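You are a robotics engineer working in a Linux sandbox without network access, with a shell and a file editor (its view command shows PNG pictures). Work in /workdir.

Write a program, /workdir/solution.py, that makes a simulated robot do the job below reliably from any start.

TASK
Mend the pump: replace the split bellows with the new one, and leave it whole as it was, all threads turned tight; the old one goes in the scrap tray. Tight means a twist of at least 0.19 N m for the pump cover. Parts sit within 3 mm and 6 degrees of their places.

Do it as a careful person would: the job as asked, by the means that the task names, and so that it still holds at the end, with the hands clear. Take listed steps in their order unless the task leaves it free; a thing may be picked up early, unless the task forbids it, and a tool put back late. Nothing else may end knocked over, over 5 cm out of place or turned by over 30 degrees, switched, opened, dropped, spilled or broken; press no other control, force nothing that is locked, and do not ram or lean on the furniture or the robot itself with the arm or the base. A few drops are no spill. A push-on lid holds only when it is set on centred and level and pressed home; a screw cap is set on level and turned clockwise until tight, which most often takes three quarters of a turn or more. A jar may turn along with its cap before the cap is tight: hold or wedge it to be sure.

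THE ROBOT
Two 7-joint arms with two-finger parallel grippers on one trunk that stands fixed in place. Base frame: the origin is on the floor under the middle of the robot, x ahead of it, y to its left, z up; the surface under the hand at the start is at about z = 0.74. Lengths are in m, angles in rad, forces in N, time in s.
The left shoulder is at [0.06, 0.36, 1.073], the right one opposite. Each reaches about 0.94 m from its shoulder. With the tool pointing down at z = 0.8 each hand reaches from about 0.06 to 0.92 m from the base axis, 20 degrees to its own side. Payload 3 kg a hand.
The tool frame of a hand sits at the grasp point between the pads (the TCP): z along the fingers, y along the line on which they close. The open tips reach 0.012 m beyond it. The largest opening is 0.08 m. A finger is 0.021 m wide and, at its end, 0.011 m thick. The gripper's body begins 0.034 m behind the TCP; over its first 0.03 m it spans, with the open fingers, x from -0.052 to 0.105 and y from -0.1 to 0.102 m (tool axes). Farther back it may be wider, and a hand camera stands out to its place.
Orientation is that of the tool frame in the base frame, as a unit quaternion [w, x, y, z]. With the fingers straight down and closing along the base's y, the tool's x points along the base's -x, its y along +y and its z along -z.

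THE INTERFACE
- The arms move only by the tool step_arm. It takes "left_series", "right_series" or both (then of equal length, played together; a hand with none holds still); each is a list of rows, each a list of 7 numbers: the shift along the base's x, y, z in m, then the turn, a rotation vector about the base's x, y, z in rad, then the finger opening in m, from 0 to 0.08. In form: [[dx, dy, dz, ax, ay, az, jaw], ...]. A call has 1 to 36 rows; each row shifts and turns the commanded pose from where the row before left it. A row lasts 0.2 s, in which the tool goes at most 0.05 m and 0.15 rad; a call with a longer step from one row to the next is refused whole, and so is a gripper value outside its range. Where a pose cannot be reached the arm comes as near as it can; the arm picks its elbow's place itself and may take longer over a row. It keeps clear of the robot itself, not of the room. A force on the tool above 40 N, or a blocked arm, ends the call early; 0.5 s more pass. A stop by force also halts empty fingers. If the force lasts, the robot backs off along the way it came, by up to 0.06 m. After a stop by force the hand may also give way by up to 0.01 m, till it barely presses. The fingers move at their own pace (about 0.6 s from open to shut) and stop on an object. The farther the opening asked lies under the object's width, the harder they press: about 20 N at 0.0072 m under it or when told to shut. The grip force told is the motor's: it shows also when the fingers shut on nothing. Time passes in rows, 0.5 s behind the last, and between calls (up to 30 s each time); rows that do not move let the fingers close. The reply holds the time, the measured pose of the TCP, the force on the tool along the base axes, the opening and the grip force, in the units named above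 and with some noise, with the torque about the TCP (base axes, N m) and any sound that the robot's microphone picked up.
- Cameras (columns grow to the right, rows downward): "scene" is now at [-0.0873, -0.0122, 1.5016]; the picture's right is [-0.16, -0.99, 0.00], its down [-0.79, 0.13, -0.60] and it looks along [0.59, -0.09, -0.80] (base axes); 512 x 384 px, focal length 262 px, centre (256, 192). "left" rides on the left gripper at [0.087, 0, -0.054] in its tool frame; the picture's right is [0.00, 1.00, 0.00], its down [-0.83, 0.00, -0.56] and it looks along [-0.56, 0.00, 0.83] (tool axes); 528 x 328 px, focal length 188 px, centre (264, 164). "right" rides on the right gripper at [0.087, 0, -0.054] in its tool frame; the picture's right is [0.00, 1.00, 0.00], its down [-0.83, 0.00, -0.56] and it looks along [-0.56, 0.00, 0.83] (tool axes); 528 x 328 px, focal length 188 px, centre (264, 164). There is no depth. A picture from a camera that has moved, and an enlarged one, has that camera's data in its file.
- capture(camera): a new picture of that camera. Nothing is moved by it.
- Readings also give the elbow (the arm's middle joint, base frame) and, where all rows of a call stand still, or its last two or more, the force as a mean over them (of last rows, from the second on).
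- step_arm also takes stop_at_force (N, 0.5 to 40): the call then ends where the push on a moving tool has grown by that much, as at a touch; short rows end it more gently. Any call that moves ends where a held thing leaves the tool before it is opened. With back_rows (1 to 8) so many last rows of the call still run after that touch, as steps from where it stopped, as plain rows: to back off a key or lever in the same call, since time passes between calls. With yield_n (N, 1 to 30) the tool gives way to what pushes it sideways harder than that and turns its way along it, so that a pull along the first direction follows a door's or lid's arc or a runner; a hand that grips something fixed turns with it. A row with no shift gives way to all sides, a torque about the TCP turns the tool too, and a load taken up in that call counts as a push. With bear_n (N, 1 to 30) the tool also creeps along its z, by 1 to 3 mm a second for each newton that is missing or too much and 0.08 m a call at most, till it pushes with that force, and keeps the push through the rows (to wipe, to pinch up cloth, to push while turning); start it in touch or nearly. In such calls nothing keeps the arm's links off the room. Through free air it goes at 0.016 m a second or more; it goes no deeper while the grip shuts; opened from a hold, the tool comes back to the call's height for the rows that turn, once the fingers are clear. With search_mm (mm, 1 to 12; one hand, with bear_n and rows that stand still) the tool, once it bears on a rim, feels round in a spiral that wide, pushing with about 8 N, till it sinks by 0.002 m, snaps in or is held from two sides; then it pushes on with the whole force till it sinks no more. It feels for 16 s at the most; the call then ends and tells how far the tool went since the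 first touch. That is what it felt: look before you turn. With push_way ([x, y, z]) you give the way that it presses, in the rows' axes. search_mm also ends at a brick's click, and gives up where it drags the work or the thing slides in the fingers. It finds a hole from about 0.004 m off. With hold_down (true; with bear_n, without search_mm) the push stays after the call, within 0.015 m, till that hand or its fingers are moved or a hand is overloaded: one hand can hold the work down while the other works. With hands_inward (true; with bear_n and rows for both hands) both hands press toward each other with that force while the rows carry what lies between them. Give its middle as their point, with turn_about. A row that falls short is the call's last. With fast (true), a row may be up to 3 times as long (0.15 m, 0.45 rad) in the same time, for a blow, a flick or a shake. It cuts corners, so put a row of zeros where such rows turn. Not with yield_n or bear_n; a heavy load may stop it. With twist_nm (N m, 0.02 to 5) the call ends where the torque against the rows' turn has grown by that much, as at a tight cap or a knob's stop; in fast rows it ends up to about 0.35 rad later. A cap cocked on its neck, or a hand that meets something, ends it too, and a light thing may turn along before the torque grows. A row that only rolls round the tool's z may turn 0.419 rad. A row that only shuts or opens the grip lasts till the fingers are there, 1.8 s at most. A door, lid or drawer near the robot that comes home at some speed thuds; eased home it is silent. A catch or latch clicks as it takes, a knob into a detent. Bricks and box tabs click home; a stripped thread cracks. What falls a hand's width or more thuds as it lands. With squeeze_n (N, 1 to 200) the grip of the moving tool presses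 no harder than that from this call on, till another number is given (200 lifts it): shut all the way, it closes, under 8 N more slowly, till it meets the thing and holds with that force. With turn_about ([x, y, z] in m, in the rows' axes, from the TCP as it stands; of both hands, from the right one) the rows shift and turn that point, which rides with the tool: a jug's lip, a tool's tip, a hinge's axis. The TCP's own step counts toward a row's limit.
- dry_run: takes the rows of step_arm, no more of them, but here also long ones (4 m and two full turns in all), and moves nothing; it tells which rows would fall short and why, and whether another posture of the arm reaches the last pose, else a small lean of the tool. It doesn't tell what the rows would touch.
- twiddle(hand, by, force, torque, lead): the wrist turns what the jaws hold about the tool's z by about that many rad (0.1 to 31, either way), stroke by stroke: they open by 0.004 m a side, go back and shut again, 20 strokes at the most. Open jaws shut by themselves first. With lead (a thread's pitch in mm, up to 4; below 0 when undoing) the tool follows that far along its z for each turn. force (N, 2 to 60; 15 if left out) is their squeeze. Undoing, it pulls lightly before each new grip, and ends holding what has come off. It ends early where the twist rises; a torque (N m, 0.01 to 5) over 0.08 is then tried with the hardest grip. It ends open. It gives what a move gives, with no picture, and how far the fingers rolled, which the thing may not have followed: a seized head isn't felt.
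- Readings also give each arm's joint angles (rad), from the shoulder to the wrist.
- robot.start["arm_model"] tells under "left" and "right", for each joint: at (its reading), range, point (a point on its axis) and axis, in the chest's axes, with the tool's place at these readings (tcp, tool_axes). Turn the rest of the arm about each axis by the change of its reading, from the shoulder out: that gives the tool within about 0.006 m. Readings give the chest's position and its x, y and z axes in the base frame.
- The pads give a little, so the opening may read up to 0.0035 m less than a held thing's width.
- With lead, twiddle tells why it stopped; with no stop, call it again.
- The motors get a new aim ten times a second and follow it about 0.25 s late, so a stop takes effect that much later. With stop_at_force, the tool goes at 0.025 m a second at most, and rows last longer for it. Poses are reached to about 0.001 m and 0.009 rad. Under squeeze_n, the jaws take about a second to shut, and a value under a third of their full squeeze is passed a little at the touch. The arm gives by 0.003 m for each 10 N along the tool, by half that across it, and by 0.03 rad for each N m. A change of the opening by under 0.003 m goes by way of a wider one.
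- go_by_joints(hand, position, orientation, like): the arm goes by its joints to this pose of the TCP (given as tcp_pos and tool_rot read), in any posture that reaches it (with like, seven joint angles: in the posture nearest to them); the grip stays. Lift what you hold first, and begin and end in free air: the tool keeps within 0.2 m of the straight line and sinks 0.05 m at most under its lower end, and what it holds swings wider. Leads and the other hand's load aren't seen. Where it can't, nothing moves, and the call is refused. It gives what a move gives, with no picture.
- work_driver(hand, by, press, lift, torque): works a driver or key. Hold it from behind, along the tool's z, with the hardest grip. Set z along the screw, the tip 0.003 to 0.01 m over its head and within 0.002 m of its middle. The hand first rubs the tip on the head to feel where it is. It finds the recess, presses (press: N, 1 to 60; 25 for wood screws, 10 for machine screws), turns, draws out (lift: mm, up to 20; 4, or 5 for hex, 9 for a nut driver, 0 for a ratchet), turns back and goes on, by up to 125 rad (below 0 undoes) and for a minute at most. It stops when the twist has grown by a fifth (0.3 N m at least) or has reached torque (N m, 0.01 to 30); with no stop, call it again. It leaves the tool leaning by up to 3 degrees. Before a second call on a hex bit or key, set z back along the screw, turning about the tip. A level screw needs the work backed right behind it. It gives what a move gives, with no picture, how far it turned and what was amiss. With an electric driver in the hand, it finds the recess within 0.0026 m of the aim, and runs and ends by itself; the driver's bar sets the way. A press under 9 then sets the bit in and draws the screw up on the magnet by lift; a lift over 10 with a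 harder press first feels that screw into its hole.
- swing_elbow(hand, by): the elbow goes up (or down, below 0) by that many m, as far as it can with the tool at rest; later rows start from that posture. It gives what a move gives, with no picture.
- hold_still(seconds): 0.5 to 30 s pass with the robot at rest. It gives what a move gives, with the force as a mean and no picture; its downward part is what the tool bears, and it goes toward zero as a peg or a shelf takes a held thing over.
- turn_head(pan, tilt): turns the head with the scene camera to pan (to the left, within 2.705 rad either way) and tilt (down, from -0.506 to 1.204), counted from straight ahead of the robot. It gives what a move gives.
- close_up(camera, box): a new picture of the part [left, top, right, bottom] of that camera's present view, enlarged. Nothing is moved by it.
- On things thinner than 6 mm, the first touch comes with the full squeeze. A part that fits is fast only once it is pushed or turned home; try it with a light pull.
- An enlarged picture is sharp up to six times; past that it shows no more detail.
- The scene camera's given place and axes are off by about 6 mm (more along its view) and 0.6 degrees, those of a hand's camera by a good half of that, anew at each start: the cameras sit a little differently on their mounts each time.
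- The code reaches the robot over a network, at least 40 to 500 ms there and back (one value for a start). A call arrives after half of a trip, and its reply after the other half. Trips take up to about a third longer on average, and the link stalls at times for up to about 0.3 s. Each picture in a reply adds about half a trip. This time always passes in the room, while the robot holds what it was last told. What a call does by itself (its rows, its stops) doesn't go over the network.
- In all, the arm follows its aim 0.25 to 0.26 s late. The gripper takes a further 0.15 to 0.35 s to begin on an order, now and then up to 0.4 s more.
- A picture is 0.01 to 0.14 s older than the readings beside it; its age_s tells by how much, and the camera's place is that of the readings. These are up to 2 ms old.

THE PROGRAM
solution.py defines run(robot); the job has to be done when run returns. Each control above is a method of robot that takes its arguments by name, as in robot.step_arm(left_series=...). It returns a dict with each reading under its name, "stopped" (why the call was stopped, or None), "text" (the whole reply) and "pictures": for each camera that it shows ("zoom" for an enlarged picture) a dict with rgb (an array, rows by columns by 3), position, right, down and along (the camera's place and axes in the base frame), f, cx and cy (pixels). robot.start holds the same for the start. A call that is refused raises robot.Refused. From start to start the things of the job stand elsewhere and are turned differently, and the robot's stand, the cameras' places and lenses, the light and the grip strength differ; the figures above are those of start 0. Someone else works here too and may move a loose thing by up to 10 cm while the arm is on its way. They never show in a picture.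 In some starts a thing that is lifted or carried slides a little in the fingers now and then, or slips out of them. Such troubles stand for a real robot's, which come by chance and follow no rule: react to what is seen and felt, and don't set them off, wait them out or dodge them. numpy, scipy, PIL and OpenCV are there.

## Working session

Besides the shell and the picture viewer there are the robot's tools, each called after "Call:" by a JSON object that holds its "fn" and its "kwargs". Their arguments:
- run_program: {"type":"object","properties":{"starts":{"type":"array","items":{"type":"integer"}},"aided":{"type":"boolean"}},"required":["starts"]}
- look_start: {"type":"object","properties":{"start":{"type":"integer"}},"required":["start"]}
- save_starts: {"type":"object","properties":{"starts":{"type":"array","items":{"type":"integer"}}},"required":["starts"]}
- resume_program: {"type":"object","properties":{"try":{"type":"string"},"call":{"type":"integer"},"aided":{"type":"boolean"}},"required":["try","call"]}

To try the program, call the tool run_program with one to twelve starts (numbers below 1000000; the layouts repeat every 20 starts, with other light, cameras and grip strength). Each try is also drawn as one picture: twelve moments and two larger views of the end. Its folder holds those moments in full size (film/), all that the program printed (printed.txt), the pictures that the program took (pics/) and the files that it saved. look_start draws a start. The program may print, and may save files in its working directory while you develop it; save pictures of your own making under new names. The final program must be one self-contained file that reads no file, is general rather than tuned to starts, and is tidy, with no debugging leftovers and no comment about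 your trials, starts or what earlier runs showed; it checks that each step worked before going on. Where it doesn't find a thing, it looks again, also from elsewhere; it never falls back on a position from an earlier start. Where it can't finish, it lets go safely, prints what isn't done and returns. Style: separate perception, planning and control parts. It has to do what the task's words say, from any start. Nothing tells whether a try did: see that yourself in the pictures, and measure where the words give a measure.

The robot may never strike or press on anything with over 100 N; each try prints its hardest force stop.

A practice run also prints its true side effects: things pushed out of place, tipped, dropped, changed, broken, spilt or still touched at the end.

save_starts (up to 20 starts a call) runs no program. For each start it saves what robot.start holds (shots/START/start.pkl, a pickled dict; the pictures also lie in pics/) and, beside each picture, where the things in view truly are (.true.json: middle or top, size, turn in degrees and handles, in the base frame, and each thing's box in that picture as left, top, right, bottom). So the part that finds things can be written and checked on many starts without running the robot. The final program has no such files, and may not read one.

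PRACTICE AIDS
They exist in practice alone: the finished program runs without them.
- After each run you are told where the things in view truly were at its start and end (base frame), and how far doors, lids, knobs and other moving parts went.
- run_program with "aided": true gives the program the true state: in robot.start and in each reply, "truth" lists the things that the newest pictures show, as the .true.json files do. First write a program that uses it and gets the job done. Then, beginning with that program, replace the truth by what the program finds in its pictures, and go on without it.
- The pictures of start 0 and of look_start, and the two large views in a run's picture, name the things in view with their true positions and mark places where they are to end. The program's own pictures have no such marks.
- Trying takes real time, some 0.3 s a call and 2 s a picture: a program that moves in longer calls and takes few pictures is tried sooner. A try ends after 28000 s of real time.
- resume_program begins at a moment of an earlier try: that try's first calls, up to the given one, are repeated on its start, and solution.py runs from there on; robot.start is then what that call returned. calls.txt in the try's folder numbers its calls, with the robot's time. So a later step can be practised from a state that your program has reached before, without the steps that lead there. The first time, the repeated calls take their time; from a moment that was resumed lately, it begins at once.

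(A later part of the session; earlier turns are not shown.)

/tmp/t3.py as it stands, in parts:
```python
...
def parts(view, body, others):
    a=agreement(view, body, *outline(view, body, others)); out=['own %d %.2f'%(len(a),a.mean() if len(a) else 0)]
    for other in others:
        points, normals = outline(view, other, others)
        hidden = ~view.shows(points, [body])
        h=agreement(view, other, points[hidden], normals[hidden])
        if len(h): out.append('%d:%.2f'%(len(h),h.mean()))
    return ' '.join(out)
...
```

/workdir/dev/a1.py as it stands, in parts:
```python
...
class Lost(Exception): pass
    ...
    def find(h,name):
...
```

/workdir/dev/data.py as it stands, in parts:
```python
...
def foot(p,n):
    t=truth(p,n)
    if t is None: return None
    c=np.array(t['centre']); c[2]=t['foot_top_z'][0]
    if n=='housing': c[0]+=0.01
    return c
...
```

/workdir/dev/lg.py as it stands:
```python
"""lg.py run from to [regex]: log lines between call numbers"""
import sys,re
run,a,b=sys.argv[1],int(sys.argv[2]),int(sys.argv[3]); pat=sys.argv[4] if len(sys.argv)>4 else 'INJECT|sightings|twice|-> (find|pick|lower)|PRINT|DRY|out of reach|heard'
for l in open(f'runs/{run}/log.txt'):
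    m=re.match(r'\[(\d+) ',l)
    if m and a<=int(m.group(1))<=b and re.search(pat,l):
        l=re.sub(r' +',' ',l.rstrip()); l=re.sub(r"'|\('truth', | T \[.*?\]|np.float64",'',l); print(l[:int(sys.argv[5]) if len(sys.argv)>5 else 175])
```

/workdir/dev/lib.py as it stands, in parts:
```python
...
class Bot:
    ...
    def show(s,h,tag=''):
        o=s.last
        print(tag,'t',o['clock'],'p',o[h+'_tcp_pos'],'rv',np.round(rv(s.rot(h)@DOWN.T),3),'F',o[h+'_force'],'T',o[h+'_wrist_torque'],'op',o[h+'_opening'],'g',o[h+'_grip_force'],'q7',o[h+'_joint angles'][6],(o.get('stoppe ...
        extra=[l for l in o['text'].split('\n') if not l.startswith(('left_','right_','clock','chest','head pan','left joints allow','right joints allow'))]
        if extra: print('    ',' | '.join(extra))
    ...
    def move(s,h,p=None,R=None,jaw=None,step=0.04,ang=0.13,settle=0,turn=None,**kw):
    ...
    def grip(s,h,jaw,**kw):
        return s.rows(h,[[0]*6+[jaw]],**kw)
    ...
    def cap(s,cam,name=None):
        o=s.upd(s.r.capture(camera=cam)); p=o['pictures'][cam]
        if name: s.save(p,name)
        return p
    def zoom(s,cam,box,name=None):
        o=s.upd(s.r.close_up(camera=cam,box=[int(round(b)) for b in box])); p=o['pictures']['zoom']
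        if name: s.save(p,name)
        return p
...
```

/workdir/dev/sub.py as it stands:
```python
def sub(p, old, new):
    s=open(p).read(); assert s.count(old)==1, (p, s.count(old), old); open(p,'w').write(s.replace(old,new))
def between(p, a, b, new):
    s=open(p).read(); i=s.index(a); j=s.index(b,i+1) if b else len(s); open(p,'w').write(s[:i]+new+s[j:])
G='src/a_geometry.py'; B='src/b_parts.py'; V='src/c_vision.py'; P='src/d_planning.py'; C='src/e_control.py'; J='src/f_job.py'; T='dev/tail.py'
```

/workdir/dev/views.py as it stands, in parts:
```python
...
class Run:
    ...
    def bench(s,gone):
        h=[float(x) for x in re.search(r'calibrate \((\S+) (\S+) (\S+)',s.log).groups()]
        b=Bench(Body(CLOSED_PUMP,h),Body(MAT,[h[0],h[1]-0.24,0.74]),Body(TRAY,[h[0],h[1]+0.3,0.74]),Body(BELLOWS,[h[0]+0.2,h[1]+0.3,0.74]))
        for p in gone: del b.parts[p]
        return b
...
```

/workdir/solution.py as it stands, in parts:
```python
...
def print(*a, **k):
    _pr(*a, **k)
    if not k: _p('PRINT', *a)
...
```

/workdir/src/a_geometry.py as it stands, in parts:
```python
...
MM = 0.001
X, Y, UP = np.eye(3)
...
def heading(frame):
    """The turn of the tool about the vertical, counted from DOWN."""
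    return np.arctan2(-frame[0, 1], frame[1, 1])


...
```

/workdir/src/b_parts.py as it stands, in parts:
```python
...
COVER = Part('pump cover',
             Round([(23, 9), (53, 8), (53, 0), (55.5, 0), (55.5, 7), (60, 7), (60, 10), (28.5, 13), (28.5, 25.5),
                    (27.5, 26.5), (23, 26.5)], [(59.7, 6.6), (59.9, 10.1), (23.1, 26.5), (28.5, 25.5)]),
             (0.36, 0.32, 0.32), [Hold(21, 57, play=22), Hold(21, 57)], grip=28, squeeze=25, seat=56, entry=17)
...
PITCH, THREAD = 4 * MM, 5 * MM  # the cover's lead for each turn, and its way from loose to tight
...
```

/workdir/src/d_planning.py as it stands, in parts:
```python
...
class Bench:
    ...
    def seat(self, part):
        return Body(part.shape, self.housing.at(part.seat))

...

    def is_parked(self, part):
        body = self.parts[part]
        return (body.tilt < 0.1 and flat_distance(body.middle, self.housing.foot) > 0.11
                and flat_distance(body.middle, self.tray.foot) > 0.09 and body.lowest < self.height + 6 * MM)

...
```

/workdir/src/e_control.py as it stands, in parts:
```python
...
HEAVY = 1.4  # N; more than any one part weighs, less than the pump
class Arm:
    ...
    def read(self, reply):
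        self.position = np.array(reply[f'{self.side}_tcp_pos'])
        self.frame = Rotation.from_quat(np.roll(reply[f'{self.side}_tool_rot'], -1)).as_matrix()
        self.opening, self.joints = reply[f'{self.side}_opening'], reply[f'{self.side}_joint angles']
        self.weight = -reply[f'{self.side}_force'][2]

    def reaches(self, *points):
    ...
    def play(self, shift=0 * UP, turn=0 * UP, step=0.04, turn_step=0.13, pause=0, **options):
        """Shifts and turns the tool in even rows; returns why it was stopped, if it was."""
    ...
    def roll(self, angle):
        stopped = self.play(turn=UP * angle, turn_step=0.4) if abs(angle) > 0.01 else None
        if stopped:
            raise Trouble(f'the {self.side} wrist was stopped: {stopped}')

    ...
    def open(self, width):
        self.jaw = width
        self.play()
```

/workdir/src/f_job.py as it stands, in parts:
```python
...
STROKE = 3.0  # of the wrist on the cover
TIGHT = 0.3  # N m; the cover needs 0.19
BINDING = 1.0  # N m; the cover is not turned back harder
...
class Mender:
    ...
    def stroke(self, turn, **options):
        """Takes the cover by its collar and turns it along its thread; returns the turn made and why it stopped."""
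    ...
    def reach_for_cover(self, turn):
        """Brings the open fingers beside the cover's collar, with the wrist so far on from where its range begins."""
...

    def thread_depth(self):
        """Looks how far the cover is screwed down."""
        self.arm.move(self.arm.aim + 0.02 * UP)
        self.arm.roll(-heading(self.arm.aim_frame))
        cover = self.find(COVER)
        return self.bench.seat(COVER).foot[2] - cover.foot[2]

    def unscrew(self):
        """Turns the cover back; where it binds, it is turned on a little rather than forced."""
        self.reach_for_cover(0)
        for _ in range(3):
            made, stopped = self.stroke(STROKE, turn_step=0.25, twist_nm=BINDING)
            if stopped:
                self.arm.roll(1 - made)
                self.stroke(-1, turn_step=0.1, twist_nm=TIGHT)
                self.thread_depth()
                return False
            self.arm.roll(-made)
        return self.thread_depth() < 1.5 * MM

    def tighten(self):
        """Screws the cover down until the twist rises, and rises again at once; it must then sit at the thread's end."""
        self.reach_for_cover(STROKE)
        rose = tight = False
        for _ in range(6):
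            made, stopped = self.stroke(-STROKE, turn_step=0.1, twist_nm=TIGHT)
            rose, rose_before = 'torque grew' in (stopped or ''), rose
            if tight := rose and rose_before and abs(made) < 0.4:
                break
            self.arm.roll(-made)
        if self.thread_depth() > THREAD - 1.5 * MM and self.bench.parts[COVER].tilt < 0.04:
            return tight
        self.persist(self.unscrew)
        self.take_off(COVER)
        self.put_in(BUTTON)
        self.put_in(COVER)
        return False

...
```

```bash
cd /workdir; cat dev/lib.py | head -70; ls dev; grep -l "could not be taken" runs/*/printed.txt; grep -c . runs/0[2-3]*/printed.txt | head -50
```

```text
import numpy as np, cv2, time, json, pickle
from scipy.spatial.transform import Rotation as Rot
from PIL import Image

def q2R(q): return Rot.from_quat([q[1],q[2],q[3],q[0]]).as_matrix()
def R2q(R):
    q=Rot.from_matrix(R).as_quat(); return [q[3],q[0],q[1],q[2]]
DOWN=np.diag([-1.,1,-1])
def Rz(a): return Rot.from_rotvec([0,0,a]).as_matrix()
def Ry(a): return Rot.from_rotvec([0,a,0]).as_matrix()
def Rx(a): return Rot.from_rotvec([a,0,0]).as_matrix()
def rv(R): return Rot.from_matrix(R).as_rotvec()
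def proj(p,P):
    d=np.asarray(P,float)-p['position']
    z=d@p['along']
    return np.stack([p['cx']+p['f']*(d@p['right'])/z, p['cy']+p['f']*(d@p['down'])/z],-1)

class Bot:
    def __init__(s,robot):
        s.r=robot; s.last=dict(robot.start); s.jaw={h:min(0.08,robot.start[h+'_opening']) for h in('left','right')}
        s.cp={};s.cR={}
        for h in s.jaw: s.sync(h)
    def sync(s,h): s.cp[h]=s.pos(h); s.cR[h]=s.rot(h)
    def upd(s,o):
        s.last.update(o)
        return o
    def pos(s,h): return np.array(s.last[h+'_tcp_pos'])
    def rot(s,h): return q2R(s.last[h+'_tool_rot'])
    def show(s,h,tag=''):
        o=s.last
        print(tag,'t',o['clock'],'p',o[h+'_tcp_pos'],'rv',np.round(rv(s.rot(h)@DOWN.T),3),'F',o[h+'_force'],'T',o[h+'_wrist_torque'],'op',o[h+'_opening'],'g',o[h+'_grip_force'],'q7',o[h+'_joint angles'][6],(o.get('stopped') or '')[:20])
        extra=[l for l in o['text'].split('\n') if not l.startswith(('left_','right_','clock','chest','head pan','left joints allow','right joints allow'))]
        if extra: print('    ',' | '.join(extra))
    def rows(s,h,rows,**kw):
        s.jaw[h]=rows[-1][6]
        o=s.upd(s.r.step_arm(**{h+'_series':[[float(x) for x in r] for r in rows]},**kw))
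        for r in rows:
            s.cp[h]=s.cp[h]+r[:3]; s.cR[h]=Rot.from_rotvec(r[3:6]).as_matrix()@s.cR[h]
        if o['stopped'] and "on the row's line" in o['text'] and abs(rows[0][2])>0 and not any(rows[0][3:6]) and abs(rows[0][0])+abs(rows[0][1])<1e-9: s.cp[h][2]=s.pos(h)[2]
        elif o['stopped'] or 'out of reach' in o['text'] or 'bear_n' in kw or 'yield_n' in kw: s.sync(h)
        return o
    def move(s,h,p=None,R=None,jaw=None,step=0.04,ang=0.13,settle=0,turn=None,**kw):
        d=np.zeros(3) if p is None else np.asarray(p)-s.cp[h]
        w=np.zeros(3) if R is None else rv(R@s.cR[h].T)
        if turn is not None: w=np.array([0,0,turn])
        j=s.jaw[h] if jaw is None else jaw
        n=max(1,int(np.ceil(max(np.linalg.norm(d)/step,np.linalg.norm(w)/ang))))
        rows=[list(d/n)+list(w/n)+[j]]*n+[[0]*6+[j]]*settle
        while rows:
            o=s.rows(h,rows[:36],**kw); rows=rows[36:]
            if o['stopped']: break
        return o
    def fine(s,h,p,R=None,tol=0.0005,n=5):
        s.move(h,p,R)
        for i in range(n):
            e=np.asarray(p)-s.pos(h)
            if np.abs(e[:2]).max()<tol and abs(e[2])<2*tol: break
            s.move(h,s.cp[h]+0.7*e)
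    def grip(s,h,jaw,**kw):
        return s.rows(h,[[0]*6+[jaw]],**kw)
    def save(s,p,name):
        Image.fromarray(p['rgb']).save(name+'.png')
        q=dict(p); q.pop('rgb'); q['truth']=s.last.get('truth'); q['state']={k:v for k,v in s.last.items() if k.startswith(('left_','right_'))}
        pickle.dump(q,open(name+'.pkl','wb'))
    def cap(s,cam,name=None):
        o=s.upd(s.r.capture(camera=cam)); p=o['pictures'][cam]
        if name: s.save(p,name)
        return p
    def zoom(s,cam,box,name=None):
        o=s.upd(s.r.close_up(camera=cam,box=[int(round(b)) for b in box])); p=o['pictures']['zoom']
E.py
a1.py
build.sh
buildx.sh
common.py
data.py
drift.py
drop.cfg
e1.py
e10.py
e11.py
e2.py
e3.py
e4.py
e5.py
e6.py
e7.py
e8.py
e9.py
eng.py
good_v1.py
lg.py
lib.py
mont.py
mounts.pkl
odd.py
ortho.py
pics.py
rel.py
shapes.py
src_v1
sub.py
t1.py
t_cal.py
t_cal2.py
t_loc.py
t_peg.py
t_ring.py
t_scene.py
t_sight.py
t_spring.py
t_spring2.py
t_spring3.py
t_spring4.py
t_spring5.py
tail.py
views.py
x_drop.py
x_pitch.py
x_torque.py
runs/029_start9/printed.txt
runs/032_start10/printed.txt
runs/020_start14/printed.txt:0
runs/021_start8/printed.txt:2
runs/022_start3/printed.txt:14
runs/023_start1/printed.txt:1
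runs/024_start0/printed.txt:3
runs/024_start2/printed.txt:1
runs/024_start4/printed.txt:10
runs/024_start5/printed.txt:12
runs/024_start6/printed.txt:10
runs/024_start7/printed.txt:3
runs/025_start6/printed.txt:27
runs/026_start6/printed.txt:16
runs/027_start5/printed.txt:4
runs/028_start3/printed.txt:2
runs/028_start9/printed.txt:9
runs/029_start3/printed.txt:4
runs/029_start9/printed.txt:9
runs/030_start3/printed.txt:6
runs/030_start9/printed.txt:9
runs/031_start10/printed.txt:9
runs/031_start11/printed.txt:19
runs/031_start12/printed.txt:9
runs/032_start10/printed.txt:9
runs/032_start11/printed.txt:11
runs/032_start12/printed.txt:6
```

```bash
cd /workdir; cat dev/lib.py > solution.py; cat >> solution.py <<'EOF'

def run(robot):
    b=Bot(robot); h='right'; b.show(h,'start')
    b.grip(h,0.0,squeeze_n=25); b.show(h,'closed')
    for i in range(4):
        b.move(h,b.cp[h]+[0,0,0.002],settle=5); b.show(h,'up %d'%(2*i+2))
    b.cap('scene','sc_up')
    b.zoom('right',[100,40,428,328],'z_up')
    print([(t['name'],t.get('centre'),t.get('turn')) for t in b.last.get('truth',[]) if 'pump' in t['name']])
    b.move(h,b.cp[h]-[0,0,0.008],step=0.002,settle=5); b.show(h,'down')
    b.grip(h,0.0,squeeze_n=40); b.show(h,'closed')
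    for i in range(10):
        b.move(h,turn=0.2,ang=0.1,settle=3,twist_nm=0.6); b.show(h,'turn')
EOF
python3 -m py_compile solution.py
```

```text
(no output)
```

Call:
{"fn": "resume_program", "kwargs": {"try": "032_start10", "call": 59, "aided": true}}

```text
start 10: the program ran to its end; ended at 111 s after 19 calls; force stops 0; side effects: pump cover is still touched; picture: runs/033_start10/film.png
truly, at the start (base frame, m): new bellows middle [0.745, 0.129, 0.763], turned 73.0 degrees; pump button middle [0.63, -0.07, 0.818], turned -90.0 degrees; pump cover middle [0.63, -0.07, 0.814], turned -90.0 degrees; scrap tray top [0.547, 0.102, 0.744], turned -168.0 degrees; scrap tray middle [0.547, 0.102, 0.755], turned -168.0 degrees; pump lid housing middle [0.62, -0.07, 0.779], turned -90.0 degrees
truly, at the end (base frame, m): new bellows middle [0.745, 0.129, 0.763], turned 73.0 degrees; pump button middle [0.63, -0.068, 0.818], turned -88.0 degrees; pump cover middle [0.63, -0.068, 0.819], turned 70.0 degrees; split bellows middle [0.63, -0.068, 0.778], turned -88.0 degrees; scrap tray top [0.547, 0.102, 0.744], turned -168.0 degrees; pump lid housing middle [0.62, -0.068, 0.779], turned -88.0 degrees; scrap tray middle [0.547, 0.102, 0.755], turned -168.0 degrees; leaflet middle [0.966, -0.072, 0.873], turned -87.0 degrees
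truly, parts that move: cream spares box left inner wall turns from 90 (shut) to 0 (open) degrees: 0 at the start, 0 to 0 on the way, 0 at the end; cream spares box left wall top turns from 90 (shut) to 0 (open) degrees: 0 at the start, 0 to 0 on the way, 0 at the end; cream spares box left front ear turns from 90 (shut) to 0 (open) degrees: -0 at the start, -0 to -0 on the way, -0 at the end
] T [-0.01, 0.04, 0.03] op 0.057 g 23.0 q7 0.508 
up 8 t 91.0 p [0.6294, -0.0722, 0.8423] rv [ 0.002  0.    -0.002] F [-0.2, 0.8, -0.7] T [-0.01, -0.02, 0.0] op 0.057 g 23.3 q7 0.506 
[('pump button', [0.63, -0.071, 0.818], None), ('pump cover', [0.63, -0.072, 0.827], None), ('pump lid housing', [0.62, -0.071, 0.779], None)]
down t 94.2 p [0.6294, -0.0708, 0.8347] rv [ 0.     0.    -0.002] F [-0.7, 0.3, -1.9] T [0.0, 0.0, -0.01] op 0.057 g 22.8 q7 0.508 
closed t 95.5 p [0.6294, -0.0708, 0.835] rv [ 0.     0.    -0.002] F [-0.4, 0.2, -2.1] T [0.0, -0.03, -0.02] op 0.0569 g 30.8 q7 0.508 
turn t 97.8 p [0.6297, -0.0693, 0.8357] rv [ 0.01  -0.002  0.182] F [-1.0, 3.6, -1.3] T [0.13, 0.01, -0.34] op 0.0567 g 29.4 q7 0.339 
turn t 99.1 p [0.6307, -0.0684, 0.8351] rv [ 0.002 -0.008  0.35 ] F [0.0, 0.0, -1.7] T [-0.08, 0.01, -0.01] op 0.0561 g 28.2 q7 0.197 stopped in row 4 (ri
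     stopped in row 4 (right hand): the torque grew by the amount asked; the commanded pose is now the measured one
turn t 100.1 p [0.6308, -0.0679, 0.8352] rv [ 0.002 -0.008  0.389] F [-0.3, -0.3, -2.1] T [0.07, 0.02, 0.01] op 0.0565 g 29.9 q7 0.166 stopped in row 2 (ri
     stopped in row 2 (right hand): the torque grew by the amount asked; the commanded pose is now the measured one
turn t 102.1 p [0.6304, -0.0679, 0.8357] rv [ 0.002 -0.006  0.576] F [-0.5, 0.8, -2.9] T [-0.04, 0.01, -0.46] op 0.0567 g 30.8 q7 -0.003 
turn t 104.1 p [0.6309, -0.0674, 0.8358] rv [ 0.004 -0.008  0.769] F [1.6, 2.6, -0.2] T [0.04, 0.0, -0.76] op 0.056 g 27.7 q7 -0.176 
turn t 105.7 p [0.6303, -0.0681, 0.8356] rv [ 0.004 -0.008  0.99 ] F [-0.4, 0.4, -1.5] T [0.04, 0.02, -0.57] op 0.057 g 30.6 q7 -0.375 
turn t 107.3 p [0.6303, -0.0683, 0.8354] rv [ 0.004 -0.006  1.191] F [-0.2, 0.1, -0.3] T [-0.04, 0.01, -0.28] op 0.0559 g 27.1 q7 -0.559 
turn t 108.2 p [0.6303, -0.0683, 0.8354] rv [ 0.004 -0.006  1.244] F [0.1, -1.4, -0.2] T [0.02, 0.0, -0.02] op 0.0567 g 30.2 q7 -0.606 stopped in row 2 (ri
     stopped in row 2 (right hand): the torque grew by the amount asked; the commanded pose is now the measured one
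turn t 109.4 p [0.6304, -0.0681, 0.8355] rv [ 0.004 -0.006  1.371] F [1.3, -0.1, -0.1] T [0.03, 0.03, 0.0] op 0.0567 g 30.5 q7 -0.717 stopped in row 3 (ri
     stopped in row 3 (right hand): the torque grew by the amount asked; the commanded pose is now the measured one
turn t 111.4 p [0.6305, -0.0687, 0.8357] rv [ 0.004 -0.004  1.558] F [1.6, -1.4, 0.3] T [-0.01, -0.02, -0.25] op 0.0565 g 29.1 q7 -0.888
```

```bash
cd /workdir; head -12 runs/033_start10/printed.txt | cut -c1-220; ls runs/033_start10 runs/033_start10/pics; sed -n '/comes_free/,/return not/p' src/e_control.py; grep -n -B12 -A3 "could not be taken" runs/029_start9/log.txt | cut -c1-200 | head -40
```

```text
start t 82.2 p [0.6291, -0.0708, 0.8346] rv [ 0.002 -0.002 -0.002] F [-0.7, -0.1, 0.5] T [0.0, -0.03, -0.04] op 0.0791 g 0.1 q7 0.508 
closed t 83.8 p [0.6293, -0.0708, 0.8344] rv [ 0.     0.    -0.002] F [-0.1, -0.3, 0.6] T [-0.02, 0.02, 0.04] op 0.057 g 23.5 q7 0.508 
up 2 t 85.6 p [0.6292, -0.0709, 0.8365] rv [ 0.002  0.    -0.002] F [0.3, 0.5, -0.6] T [0.01, -0.01, -0.01] op 0.057 g 23.2 q7 0.508 
up 4 t 87.4 p [0.6296, -0.071, 0.8386] rv [ 0.002  0.    -0.002] F [0.4, 0.0, -0.4] T [-0.01, 0.0, -0.03] op 0.057 g 23.4 q7 0.508 
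up 6 t 89.2 p [0.6295, -0.0709, 0.8402] rv [ 0.002  0.    -0.002] F [-0.1, -0.6, 0.0] T [-0.01, 0.04, 0.03] op 0.057 g 23.0 q7 0.508 
up 8 t 91.0 p [0.6294, -0.0722, 0.8423] rv [ 0.002  0.    -0.002] F [-0.2, 0.8, -0.7] T [-0.01, -0.02, 0.0] op 0.057 g 23.3 q7 0.506 
[('pump button', [0.63, -0.071, 0.818], None), ('pump cover', [0.63, -0.072, 0.827], None), ('pump lid housing', [0.62, -0.071, 0.779], None)]
down t 94.2 p [0.6294, -0.0708, 0.8347] rv [ 0.     0.    -0.002] F [-0.7, 0.3, -1.9] T [0.0, 0.0, -0.01] op 0.057 g 22.8 q7 0.508 
closed t 95.5 p [0.6294, -0.0708, 0.835] rv [ 0.     0.    -0.002] F [-0.4, 0.2, -2.1] T [0.0, -0.03, -0.02] op 0.0569 g 30.8 q7 0.508 
turn t 97.8 p [0.6297, -0.0693, 0.8357] rv [ 0.01  -0.002  0.182] F [-1.0, 3.6, -1.3] T [0.13, 0.01, -0.34] op 0.0567 g 29.4 q7 0.339 
turn t 99.1 p [0.6307, -0.0684, 0.8351] rv [ 0.002 -0.008  0.35 ] F [0.0, 0.0, -1.7] T [-0.08, 0.01, -0.01] op 0.0561 g 28.2 q7 0.197 stopped in row 4 (ri
     stopped in row 4 (right hand): the torque grew by the amount asked; the commanded pose is now the measured one
runs/033_start10:
calls.txt
film
film.png
pics
printed.txt
sc_up.pkl
sc_up.png
solution.py
z_up.pkl
z_up.png

runs/033_start10/pics:
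081_scene.json
081_scene.png
082_zoom.json
082_zoom.png
    def comes_free(self):
        """Tries what it holds with a light pull, and sets it back if more than one part's weight hangs on."""
        stopped = self.play(8 * MM * UP, step=0.004, pause=7)
        if self.weight > HEAVY:
            self.move(self.aim - 8 * MM * UP, step=0.002)
            return False
        return not stopped
127-[157 301]    measure None sup 0.00 d None 0.2s
128-[157 301]   TROUBLE in pick the valve spring is not before the fingers
129-[157 301] PRINT Once more: the valve spring is not before the fingers.
130-[157 301] RECOVER right
131-[160 305] FIND valve spring right
132-[162 307]    measure (0.5157 -0.0642 0.7895 tilt 10.0) sup 0.65 d [0.  0.1 0. ] 1.1s
133-[163 307]    -> find ([0.5153, -0.0659, 0.7994], 'tilt 10', ('truth', [0.516, -0.066, 0.797], 10))
134-[163 307]     colour valve spring [0.393, 0.328, 0.279] housing (0.5293 -0.0192 0.7500 tilt 0.0)
135-[163 307] PICK valve spring right
136-[164 307] DRY every row is in reach
137-[167 314]    measure (0.5116 -0.0648 0.7895 tilt 10.0) sup 0.54 d [-3.9 -0.6  0. ] 2.1s
138-[170 320]    measure (0.5064 -0.0653 0.7895 tilt 10.0) sup 0.54 d [-5.1 -0.5  0. ] 1.2s
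139:[177 335]   TROUBLE in pick the valve spring could not be taken up
140:[177 335] PRINT Once more: the valve spring could not be taken up.
141-[177 335] RECOVER right
142-[180 339] FIND valve spring right
143-[182 341]    measure (0.5182 -0.0637 0.7870 tilt 7.8) sup 0.62 d [11.6  2.8 -1.3] 1.3s
144-[183 341]    -> find ([0.5178, -0.065, 0.7969], 'tilt 8', ('truth', [0.517, -0.065, 0.798], 8))
145-[183 341]     colour valve spring [0.395, 0.326, 0.28] housing (0.5300 -0.0180 0.7500 tilt 0.0)
146-[183 341] PICK valve spring right
147-[184 341] DRY every row is in reach
148-[187 354]    measure (0.5179 -0.0642 0.7870 tilt 7.8) sup 0.61 d [-0.2 -0.5  0. ] 2.8s
149-[189 359]    measure (0.5187 -0.0638 0.7870 tilt 7.8) sup 0.57 d [0.7 0.3 0. ] 2.8s
150:[192 370]   TROUBLE in pick the valve spring could not be taken up
151:[192 370] PRINT Once more: the valve spring could not be taken up.
152-[192 370] RECOVER right
153-[195 374] FIND valve spring right
154-[197 376]    measure (0.5182 -0.0645 0.7865 tilt 5.2) sup 0.65 d [0.1 2.3 0.7] 1.1s
155-[198 376]    -> find ([0.5178, -0.0653, 0.7964], 'tilt 5', ('truth', [0.517, -0.066, 0.798], 6))
156-[198 376]     colour valve spring [0.395, 0.322, 0.283] housing (0.5301 -0.0180 0.7500 tilt 0.0)
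157-[198 376] PICK valve spring right
158-[200 391]    measure (0.5192 -0.0647 0.7865 tilt 5.2) sup 0.56 d [ 1.  -0.2  0. ] 2.6s
159-[202 395]       arm moved on [-0.   0.4 -0.1]
160-[202 395]    measure (0.5178 -0.0643 0.7875 tilt 6.3) sup 0.58 d [-1.4  0.2  1. ] 2.6s
161-[204 405]    step [0.5178, -0.0694, 0.8112] F [-0.6, -8.5, 0.7] T [-0.15, 0.0, -0.14] op 0.0181 
162:[206 408]   TROUBLE in pick the valve spring could not be taken up
163:[206 408] PRINT Once more: the valve spring could not be taken up.
164-[206 408] RECOVER right
165-[209 412] FIND valve spring right
166-[211 414]    measure (0.5187 -0.0662 0.7867 tilt 0.0) sup 0.58 d [1.3 2.2 0. ] 1.3s
```

```bash
cd /workdir; cat dev/lib.py > solution.py; cat >> solution.py <<'EOF'

def run(robot):
    b=Bot(robot); h='right'
    b.grip(h,0.0,squeeze_n=25)
    o=b.move(h,b.cp[h]+[0,0,0.008],step=0.004,settle=7); print(list(o)); print(o['text'])
    for i in range(6):
        o=b.r.hold_still(seconds=2); print([(k,v) for k,v in o.items() if 'right' in k and 'force' in k])
    print(o['text'])
    for i in range(6):
        o=b.move(h,b.cp[h],settle=7); print([(k,v) for k,v in o.items() if 'right' in k and 'force' in k])
EOF
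python3 -m py_compile solution.py
```

```text
(no output)
```

Call:
{"fn": "resume_program", "kwargs": {"try": "032_start10", "call": 59}}

```text
start 10: the program ran to its end; ended at 115 s after 14 calls; force stops 0; side effects: pump cover is still touched; picture: runs/034_start10/film.png
truly, at the start (base frame, m): new bellows middle [0.745, 0.129, 0.763], turned 73.0 degrees; pump button middle [0.63, -0.07, 0.818], turned -90.0 degrees; pump cover middle [0.63, -0.07, 0.814], turned -90.0 degrees; scrap tray top [0.547, 0.102, 0.744], turned -168.0 degrees; scrap tray middle [0.547, 0.102, 0.755], turned -168.0 degrees; pump lid housing middle [0.62, -0.07, 0.779], turned -90.0 degrees
truly, at the end (base frame, m): new bellows middle [0.745, 0.129, 0.763], turned 73.0 degrees; pump button middle [0.63, -0.071, 0.818], turned -90.0 degrees; pump cover middle [0.63, -0.071, 0.828], turned 65.0 degrees; split bellows middle [0.63, -0.071, 0.778], turned -90.0 degrees; scrap tray top [0.547, 0.102, 0.744], turned -168.0 degrees; pump lid housing middle [0.62, -0.071, 0.779], turned -90.0 degrees; scrap tray middle [0.547, 0.102, 0.755], turned -168.0 degrees; leaflet middle [0.966, -0.072, 0.873], turned -87.0 degrees
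_wrist_torque: [0.01, -0.01, -0.01]
right_opening: 0.057
right_grip_force: 23.2
right_joint angles: [0.408, 0.579, 0.066, 1.871, -0.056, 0.693, 0.508]
right_elbow: [0.2817, -0.258, 1.2905]
right joints allow a turn about the tool's z of: [2.094, -4.712]
chest position: [-0.0, -0.0, 1.073]
chest axes: [[1.0, 0.0, 0.0], [0.0, 1.0, 0.0], [0.0, 0.0, 1.0]]
head pan, tilt: [-0.101, 0.902]
[('right_force', [0.5, -0.3, -0.1]), ('right_mean force', [0.07, 0.0, -0.45]), ('right_grip_force', 23.0)]
[('right_force', [-0.9, 0.0, -0.7]), ('right_mean force', [0.04, 0.03, -0.52]), ('right_grip_force', 23.1)]
[('right_force', [0.4, -1.0, -0.6]), ('right_mean force', [0.05, -0.05, -0.53]), ('right_grip_force', 23.5)]
[('right_force', [0.0, 0.2, -0.5]), ('right_mean force', [0.0, -0.16, -0.36]), ('right_grip_force', 23.0)]
[('right_force', [0.2, 0.2, 0.6]), ('right_mean force', [0.09, -0.1, -0.4]), ('right_grip_force', 23.2)]
[('right_force', [0.0, 0.5, -1.0]), ('right_mean force', [0.1, 0.01, -0.35]), ('right_grip_force', 23.2)]
clock: 101.9
left_tcp_pos: [0.42, 0.4914, 1.0496]
left_tool_rot: [0.0, 0.0, 1.0, 0.0]
left_force: [0.4, -0.2, 0.1]
left_mean force: [-0.13, -0.06, 0.25]
left_wrist_torque: [0.01, -0.01, 0.03]
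left_opening: 0.0801
left_grip_force: 0.0
left_joint angles: [-0.152, -0.492, -0.19, 2.613, -0.105, 1.014, -0.264]
left_elbow: [-0.0179, 0.3629, 1.3931]
right_tcp_pos: [0.6294, -0.0706, 0.8429]
right_tool_rot: [0.0, 0.001, 1.0, 0.001]
right_force: [0.0, 0.5, -1.0]
right_mean force: [0.1, 0.01, -0.35]
right_wrist_torque: [0.03, -0.02, 0.01]
right_opening: 0.057
right_grip_force: 23.2
right_joint angles: [0.408, 0.579, 0.066, 1.871, -0.056, 0.693, 0.508]
right_elbow: [0.2817, -0.258, 1.2905]
chest position: [-0.0, -0.0, 1.073]
chest axes: [[1.0, 0.0, 0.0], [0.0, 1.0, 0.0], [0.0, 0.0, 1.0]]
head pan, tilt: [-0.101, 0.902]
[('right_force', [-0.6, 0.1, -0.8]), ('right_mean force', [0.06, 0.08, -0.57]), ('right_grip_force', 23.3)]
[('right_force', [-0.1, -0.1, -0.3]), ('right_mean force', [0.1, -0.13, -0.42]), ('right_grip_force', 22.9)]
[('right_force', [-0.4, 0.2, -0.3]), ('right_mean force', [-0.01, -0.02, -0.44]), ('right_grip_force', 23.1)]
[('right_force', [0.4, 0.2, 0.4]), ('right_mean force', [0.06, -0.03, -0.24]), ('right_grip_force', 22.9)]
[('right_force', [-0.3, 0.5, 0.1]), ('right_mean force', [-0.02, -0.05, -0.26]), ('right_grip_force', 23.4)]
[('right_force', [0.0, -0.1, -0.3]), ('right_mean force', [-0.09, -0.13, -0.34]), ('right_grip_force', 24.0)]
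```

```bash
cd /workdir; cat runs/034_start10/printed.txt | cut -c1-420
```

```text
['stopped', 'text', 'clock', 'left_tcp_pos', 'left_tool_rot', 'left_force', 'left_mean force', 'left_wrist_torque', 'left_opening', 'left_grip_force', 'left_joint angles', 'left_elbow', 'right_tcp_pos', 'right_tool_rot', 'right_force', 'right_mean force', 'right_wrist_torque', 'right_opening', 'right_grip_force', 'right_joint angles', 'right_elbow', "right joints allow a turn about the tool's z of", 'chest position',
clock: 86.4
left_tcp_pos: [0.42, 0.4914, 1.0497]
left_tool_rot: [0.0, 0.0, 1.0, 0.0]
left_force: [0.0, -0.1, 0.4]
left_mean force: [0.02, -0.18, 0.05]
left_wrist_torque: [-0.04, 0.0, 0.01]
left_opening: 0.0801
left_grip_force: 0.1
left_joint angles: [-0.152, -0.492, -0.19, 2.613, -0.105, 1.014, -0.264]
left_elbow: [-0.0179, 0.3629, 1.3931]
right_tcp_pos: [0.6294, -0.0706, 0.8429]
right_tool_rot: [0.0, 0.001, 1.0, 0.001]
right_force: [0.3, 0.5, -0.6]
right_mean force: [0.0, 0.05, -0.62]
right_wrist_torque: [0.01, -0.01, -0.01]
right_opening: 0.057
right_grip_force: 23.2
right_joint angles: [0.408, 0.579, 0.066, 1.871, -0.056, 0.693, 0.508]
right_elbow: [0.2817, -0.258, 1.2905]
right joints allow a turn about the tool's z of: [2.094, -4.712]
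chest position: [-0.0, -0.0, 1.073]
chest axes: [[1.0, 0.0, 0.0], [0.0, 1.0, 0.0], [0.0, 0.0, 1.0]]
head pan, tilt: [-0.101, 0.902]
[('right_force', [0.5, -0.3, -0.1]), ('right_mean force', [0.07, 0.0, -0.45]), ('right_grip_force', 23.0)]
[('right_force', [-0.9, 0.0, -0.7]), ('right_mean force', [0.04, 0.03, -0.52]), ('right_grip_force', 23.1)]
[('right_force', [0.4, -1.0, -0.6]), ('right_mean force', [0.05, -0.05, -0.53]), ('right_grip_force', 23.5)]
[('right_force', [0.0, 0.2, -0.5]), ('right_mean force', [0.0, -0.16, -0.36]), ('right_grip_force', 23.0)]
[('right_force', [0.2, 0.2, 0.6]), ('right_mean force', [0.09, -0.1, -0.4]), ('right_grip_force', 23.2)]
[('right_force', [0.0, 0.5, -1.0]), ('right_mean force', [0.1, 0.01, -0.35]), ('right_grip_force', 23.2)]
clock: 101.9
left_tcp_pos: [0.42, 0.4914, 1.0496]
left_tool_rot: [0.0, 0.0, 1.0, 0.0]
left_force: [0.4, -0.2, 0.1]
left_mean force: [-0.13, -0.06, 0.25]
left_wrist_torque: [0.01, -0.01, 0.03]
left_opening: 0.0801
left_grip_force: 0.0
left_joint angles: [-0.152, -0.492, -0.19, 2.613, -0.105, 1.014, -0.264]
left_elbow: [-0.0179, 0.3629, 1.3931]
right_tcp_pos: [0.6294, -0.0706, 0.8429]
right_tool_rot: [0.0, 0.001, 1.0, 0.001]
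right_force: [0.0, 0.5, -1.0]
right_mean force: [0.1, 0.01, -0.35]
right_wrist_torque: [0.03, -0.02, 0.01]
right_opening: 0.057
right_grip_force: 23.2
right_joint angles: [0.408, 0.579, 0.066, 1.871, -0.056, 0.693, 0.508]
right_elbow: [0.2817, -0.258, 1.2905]
chest position: [-0.0, -0.0, 1.073]
chest axes: [[1.0, 0.0, 0.0], [0.0, 1.0, 0.0], [0.0, 0.0, 1.0]]
head pan, tilt: [-0.101, 0.902]
[('right_force', [-0.6, 0.1, -0.8]), ('right_mean force', [0.06, 0.08, -0.57]), ('right_grip_force', 23.3)]
[('right_force', [-0.1, -0.1, -0.3]), ('right_mean force', [0.1, -0.13, -0.42]), ('right_grip_force', 22.9)]
[('right_force', [-0.4, 0.2, -0.3]), ('right_mean force', [-0.01, -0.02, -0.44]), ('right_grip_force', 23.1)]
[('right_force', [0.4, 0.2, 0.4]), ('right_mean force', [0.06, -0.03, -0.24]), ('right_grip_force', 22.9)]
[('right_force', [-0.3, 0.5, 0.1]), ('right_mean force', [-0.02, -0.05, -0.26]), ('right_grip_force', 23.4)]
[('right_force', [0.0, -0.1, -0.3]), ('right_mean force', [-0.09, -0.13, -0.34]), ('right_grip_force', 24.0)]
```

```bash
cd /workdir; cat > /tmp/p.py <<'EOF'
exec(open('/workdir/dev/sub.py').read())
sub(C,"""        self.weight = -reply[f'{self.side}_force'][2]
""","")
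sub(C,"""        stopped = self.play(8 * MM * UP, step=0.004, pause=7)
        if self.weight > HEAVY:
""","""        stopped = self.play(8 * MM * UP, step=0.004)
        if -self.robot.hold_still(seconds=1.5)[f'{self.side}_mean force'][2] > HEAVY:
""")
between(J,"    def unscrew(self):","    def tighten",'''    def unscrew(self):
        """Turns the cover back. One that has caught in the thread's mouth binds, unless it is first turned on a little."""
        caught = self.bench.thread_depth() < 1.5 * MM
        self.reach_for_cover(1.0 if caught else 0.0)
        if caught:
            self.stroke(-1.0, turn_step=0.1, twist_nm=TIGHT)
        for _ in range(3):
            made, stopped = self.stroke(STROKE, turn_step=0.25, twist_nm=BINDING)
            if stopped:
                break
            self.arm.roll(-made)
        self.leave_cover()
        return not stopped and self.bench.thread_depth() < 1.5 * MM

''')
between(J,"    def thread_depth(self):","    def unscrew",'''    def leave_cover(self):
        """Takes the hand off the cover, and looks how that sits now."""
        self.arm.move(self.arm.aim + 0.02 * UP)
        self.arm.roll(-heading(self.arm.aim_frame))
        self.find(COVER)

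''')
sub(J,"""        if self.thread_depth() > THREAD - 1.5 * MM and""","""        self.leave_cover()
        if self.bench.thread_depth() > THREAD - 1.5 * MM and""")
sub(P,"""    def is_parked(self, part):""","""    def thread_depth(self):
        return self.seat(COVER).foot[2] - self.parts[COVER].foot[2]

    def is_parked(self, part):""")
EOF
python3 /tmp/p.py; python3 dev/lg.py 032_start10 200 473 'twice|-> (search|pick|lower)|PRINT|DRY|measure ' 170 | head -60
```

```text
[243 402] measure_twice (0.7708 -0.2707 0.8015 tilt 119.7) sup 0.64 colour [0.47 0.36 0.17] 3.3s
[252 424] measure_twice (0.8235 0.0560 0.7881 tilt 46.4) sup 0.30 colour [0.39 0.34 0.28] 3.8s
[292 518] measure_twice (0.7471 -0.3129 0.8014 tilt 59.6) sup 0.68 colour [0.36 0.4 0.24] 3.2s
[292 518] -> search ([0.7585, -0.3128, 0.8081], tilt 60, [0.66, -0.152, 0.789], 46))
[294 524] measure (0.7449 -0.3064 0.8121 tilt 62.3) sup 0.66 d [-1.9 6.5 10.1] 1.0s
[295 524] DRY right hand would fall short: row 3, 4, 5, 6, 7 (row 3: the arm is stretched; short by 0.003 m and 0.105 rad; no clear posture reaches the last pose from her
[296 524] DRY right hand would fall short: row 3, 4, 5, 6, 7 (row 3: the arm is stretched; short by 0.004 m and 0.122 rad; no clear posture reaches the last pose from her
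[297 524] DRY right hand would fall short: row 3, 4, 5, 6, 7 (row 3: the arm is stretched; short by 0.003 m and 0.122 rad; no clear posture reaches the last pose from her
[298 524] DRY right hand would fall short: row 4, 5, 6, 7, 8 (row 4: the arm is stretched; short by 0.004 m and 0.192 rad; no clear posture reaches the last pose from her
[299 524] DRY right hand would fall short: row 4, 5, 6, 7, 8 (row 4: the arm is stretched; short by 0.004 m and 0.175 rad; no clear posture reaches the last pose from her
[300 524] DRY right hand would fall short: row 4, 5, 6, 7, 8, 9 (row 4: the arm is stretched; short by 0.004 m and 0.105 rad; no clear posture reaches the last pose from 
[301 524] DRY right hand would fall short: row 4, 5, 6, 7, 8, 9 (row 4: the arm is stretched; short by 0.003 m and 0.087 rad; no clear posture reaches the last pose from 
[302 524] DRY right hand would fall short: row 7, 8, 9, 10, 11, 12, 13, 14, 15, 16 (row 7: the arm is stretched; short by 0.002 m and 0.192 rad; no clear posture reaches 
[303 524] DRY right hand would fall short: row 8, 9, 10, 11, 12, 13, 14, 15, 16, 17 (row 8: the arm is stretched; short by 0.001 m and 0.192 rad; no clear posture reaches
[304 524] DRY right hand would fall short: row 9, 10, 11, 12, 13, 14, 15, 16, 17, 18 (row 9: the arm is stretched; short by 0.003 m and 0.122 rad; no clear posture reache
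[305 524] DRY right hand would fall short: row 3, 4, 5, 6, 7, 8 (row 3: the arm is stretched; short by 0.002 m and 0.087 rad; no clear posture reaches the last pose from 
[306 524] DRY right hand would fall short: row 3, 4, 5, 6, 7, 8 (row 3: the arm is stretched; short by 0.003 m and 0.087 rad; no clear posture reaches the last pose from 
[307 524] DRY right hand would fall short: row 3, 4, 5, 6, 7, 8 (row 3: the arm is stretched; short by 0.002 m and 0.087 rad; no clear posture reaches the last pose from 
[308 524] DRY right hand would fall short: row 3, 4, 5, 6 (row 3: the arm is stretched; short by 0.006 m and 0.14 rad; no clear posture reaches the last pose from here; i
[309 524] DRY right hand would fall short: row 5 (row 5: the arm is stretched; short by 0.001 m and 0.052 rad; no clear posture reaches the last pose from here; it does w
[310 524] DRY right hand would fall short: row 4, 5, 6, 7 (row 4: the arm is stretched; short by 0.005 m and 0.157 rad; no clear posture reaches the last pose from here)
[311 524] DRY right hand would fall short: row 4, 5, 6, 7 (row 4: the arm is stretched; short by 0.005 m and 0.14 rad; no clear posture reaches the last pose from here; i
[312 524] DRY right hand would fall short: row 6 (row 6: the arm is stretched; short by 0.001 m and 0.087 rad; no clear posture reaches the last pose from here; it does w
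[313 524] DRY right hand would fall short: row 6 (row 6: the arm is stretched; short by 0.0 m and 0.07 rad; no clear posture reaches the last pose from here; it does with
[314 524] DRY right hand would fall short: row 4, 5, 6, 7 (row 4: the arm is stretched; short by 0.007 m and 0.209 rad; no clear posture reaches the last pose from here)
[315 524] DRY right hand would fall short: row 4, 5, 6, 7 (row 4: the arm is stretched; short by 0.005 m and 0.209 rad; no clear posture reaches the last pose from here)
[316 524] DRY right hand would fall short: row 4, 5, 6, 7 (row 4: the arm is stretched; short by 0.003 m and 0.052 rad; no clear posture reaches the last pose from here; 
[317 524] DRY right hand would fall short: row 7 (row 7: the arm is stretched; short by 0.002 m and 0.14 rad; no clear posture reaches the last pose from here; it does wi
[318 524] DRY right hand would fall short: row 8, 9, 10, 11, 12, 13, 14, 15, 16, 17, 18 (row 8: the arm is stretched; short by 0.001 m and 0.052 rad; no clear posture rea
[319 524] DRY right hand would fall short: row 4, 5, 6, 7, 8 (row 4: the arm is stretched; short by 0.004 m and 0.14 rad; no clear posture reaches the last pose from here
[320 524] DRY right hand would fall short: row 4, 5, 6, 7, 8 (row 4: the arm is stretched; short by 0.003 m and 0.087 rad; no clear posture reaches the last pose from her
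[321 524] DRY right hand would fall short: row 5, 6, 7, 8 (row 5: the arm is stretched; short by 0.004 m and 0.157 rad; no clear posture reaches the last pose from here; 
[322 524] DRY right hand would fall short: row 5, 6, 7, 8 (row 5: the arm is stretched; short by 0.004 m and 0.087 rad; no clear posture reaches the last pose from here; 
[323 524] DRY right hand would fall short: row 4, 5, 6, 7, 8, 9 (row 4: the arm is stretched; short by 0.003 m and 0.052 rad; no clear posture reaches the last pose from 
[324 524] DRY right hand would fall short: row 5, 6, 7, 8, 9 (row 5: the arm is stretched; short by 0.003 m and 0.209 rad; no clear posture reaches the last pose from her
[325 524] DRY right hand would fall short: row 5, 6, 7, 8, 9 (row 5: the arm is stretched; short by 0.004 m and 0.122 rad; no clear posture reaches the last pose from her
[326 524] DRY right hand would fall short: row 6, 7, 8, 9 (row 6: the arm is stretched; short by 0.005 m and 0.209 rad; no clear posture reaches the last pose from here)
[327 524] DRY every row is in reach
[330 530] measure (0.7385 -0.3013 0.8139 tilt 66.9) sup 0.17 d [-6. 5.1 0.9] 1.0s
[330 530] PRINT Once more: the pump cover is not before the fingers.
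[334 535] measure (0.7476 -0.3186 0.8121 tilt 62.3) sup 0.64 d [ 2.7 -12.2 0. ] 0.9s
[336 537] measure (0.7488 -0.3256 0.8121 tilt 62.3) sup 0.64 d [ 1.2 -7. 0. ] 1.0s
[337 537] DRY right hand would fall short: row 3, 4, 5, 6, 7, 8 (row 3: the arm is stretched; short by 0.004 m and 0.122 rad; no clear posture reaches the last pose from 
[338 537] DRY right hand would fall short: row 3, 4, 5, 6, 7, 8 (row 3: the arm is stretched; short by 0.004 m and 0.14 rad; no clear posture reaches the last pose from h
[339 537] DRY right hand would fall short: row 3, 4, 5, 6, 7, 8 (row 3: the arm is stretched; short by 0.004 m and 0.122 rad; no clear posture reaches the last pose from 
[340 537] DRY right hand would fall short: row 4, 5, 6, 7, 8, 9 (row 4: the arm is stretched; short by 0.005 m and 0.209 rad; no clear posture reaches the last pose from 
[341 537] DRY right hand would fall short: row 4, 5, 6, 7, 8, 9 (row 4: the arm is stretched; short by 0.004 m and 0.192 rad; no clear posture reaches the last pose from 
[342 537] DRY right hand would fall short: row 4, 5, 6, 7, 8, 9, 10 (row 4: the arm is stretched; short by 0.004 m and 0.122 rad; no clear posture reaches the last pose f
[343 537] DRY right hand would fall short: row 4, 5, 6, 7, 8, 9, 10 (row 4: the arm is stretched; short by 0.004 m and 0.105 rad; no clear posture reaches the last pose f
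[344 537] DRY right hand would fall short: row 7, 8, 9, 10, 11, 12, 13, 14, 15, 16, 17 (row 7: the arm is stretched; short by 0.003 m and 0.209 rad; no clear posture reac
[345 537] DRY right hand would fall short: row 8, 9, 10, 11, 12, 13, 14, 15, 16, 17, 18 (row 8: the arm is stretched; short by 0.003 m and 0.209 rad; no clear posture rea
[346 537] DRY right hand would fall short: row 9, 10, 11, 12, 13, 14, 15, 16, 17, 18, 19 (row 9: the arm is stretched; short by 0.002 m and 0.192 rad; no clear posture re
[347 537] DRY right hand would fall short: row 3, 4, 5, 6, 7, 8, 9 (row 3: the arm is stretched; short by 0.003 m and 0.105 rad; no clear posture reaches the last pose fr
[348 537] DRY right hand would fall short: row 3, 4, 5, 6, 7, 8, 9 (row 3: the arm is stretched; short by 0.003 m and 0.105 rad; no clear posture reaches the last pose fr
[349 537] DRY right hand would fall short: row 3, 4, 5, 6, 7, 8, 9 (row 3: the arm is stretched; short by 0.003 m and 0.105 rad; no clear posture reaches the last pose fr
[350 537] DRY right hand would fall short: row 4, 5, 6, 7, 8 (row 4: the arm is stretched; short by 0.008 m and 0.157 rad; no clear posture reaches the last pose from her
[351 537] DRY right hand would fall short: row 4, 5, 6, 7, 8 (row 4: the arm is stretched; short by 0.006 m and 0.157 rad; no clear posture reaches the last pose from her
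[352 537] DRY right hand would fall short: row 4, 5, 6, 7, 8 (row 4: the arm is stretched; short by 0.007 m and 0.227 rad; no clear posture reaches the last pose from her
[353 537] DRY right hand would fall short: row 4, 5, 6, 7, 8 (row 4: the arm is stretched; short by 0.006 m and 0.227 rad; no clear posture reaches the last pose from her
[354 537] DRY right hand would fall short: row 4, 5, 6, 7, 8 (row 4: the arm is stretched; short by 0.003 m and 0.07 rad; no clear posture reaches the last pose from here
```

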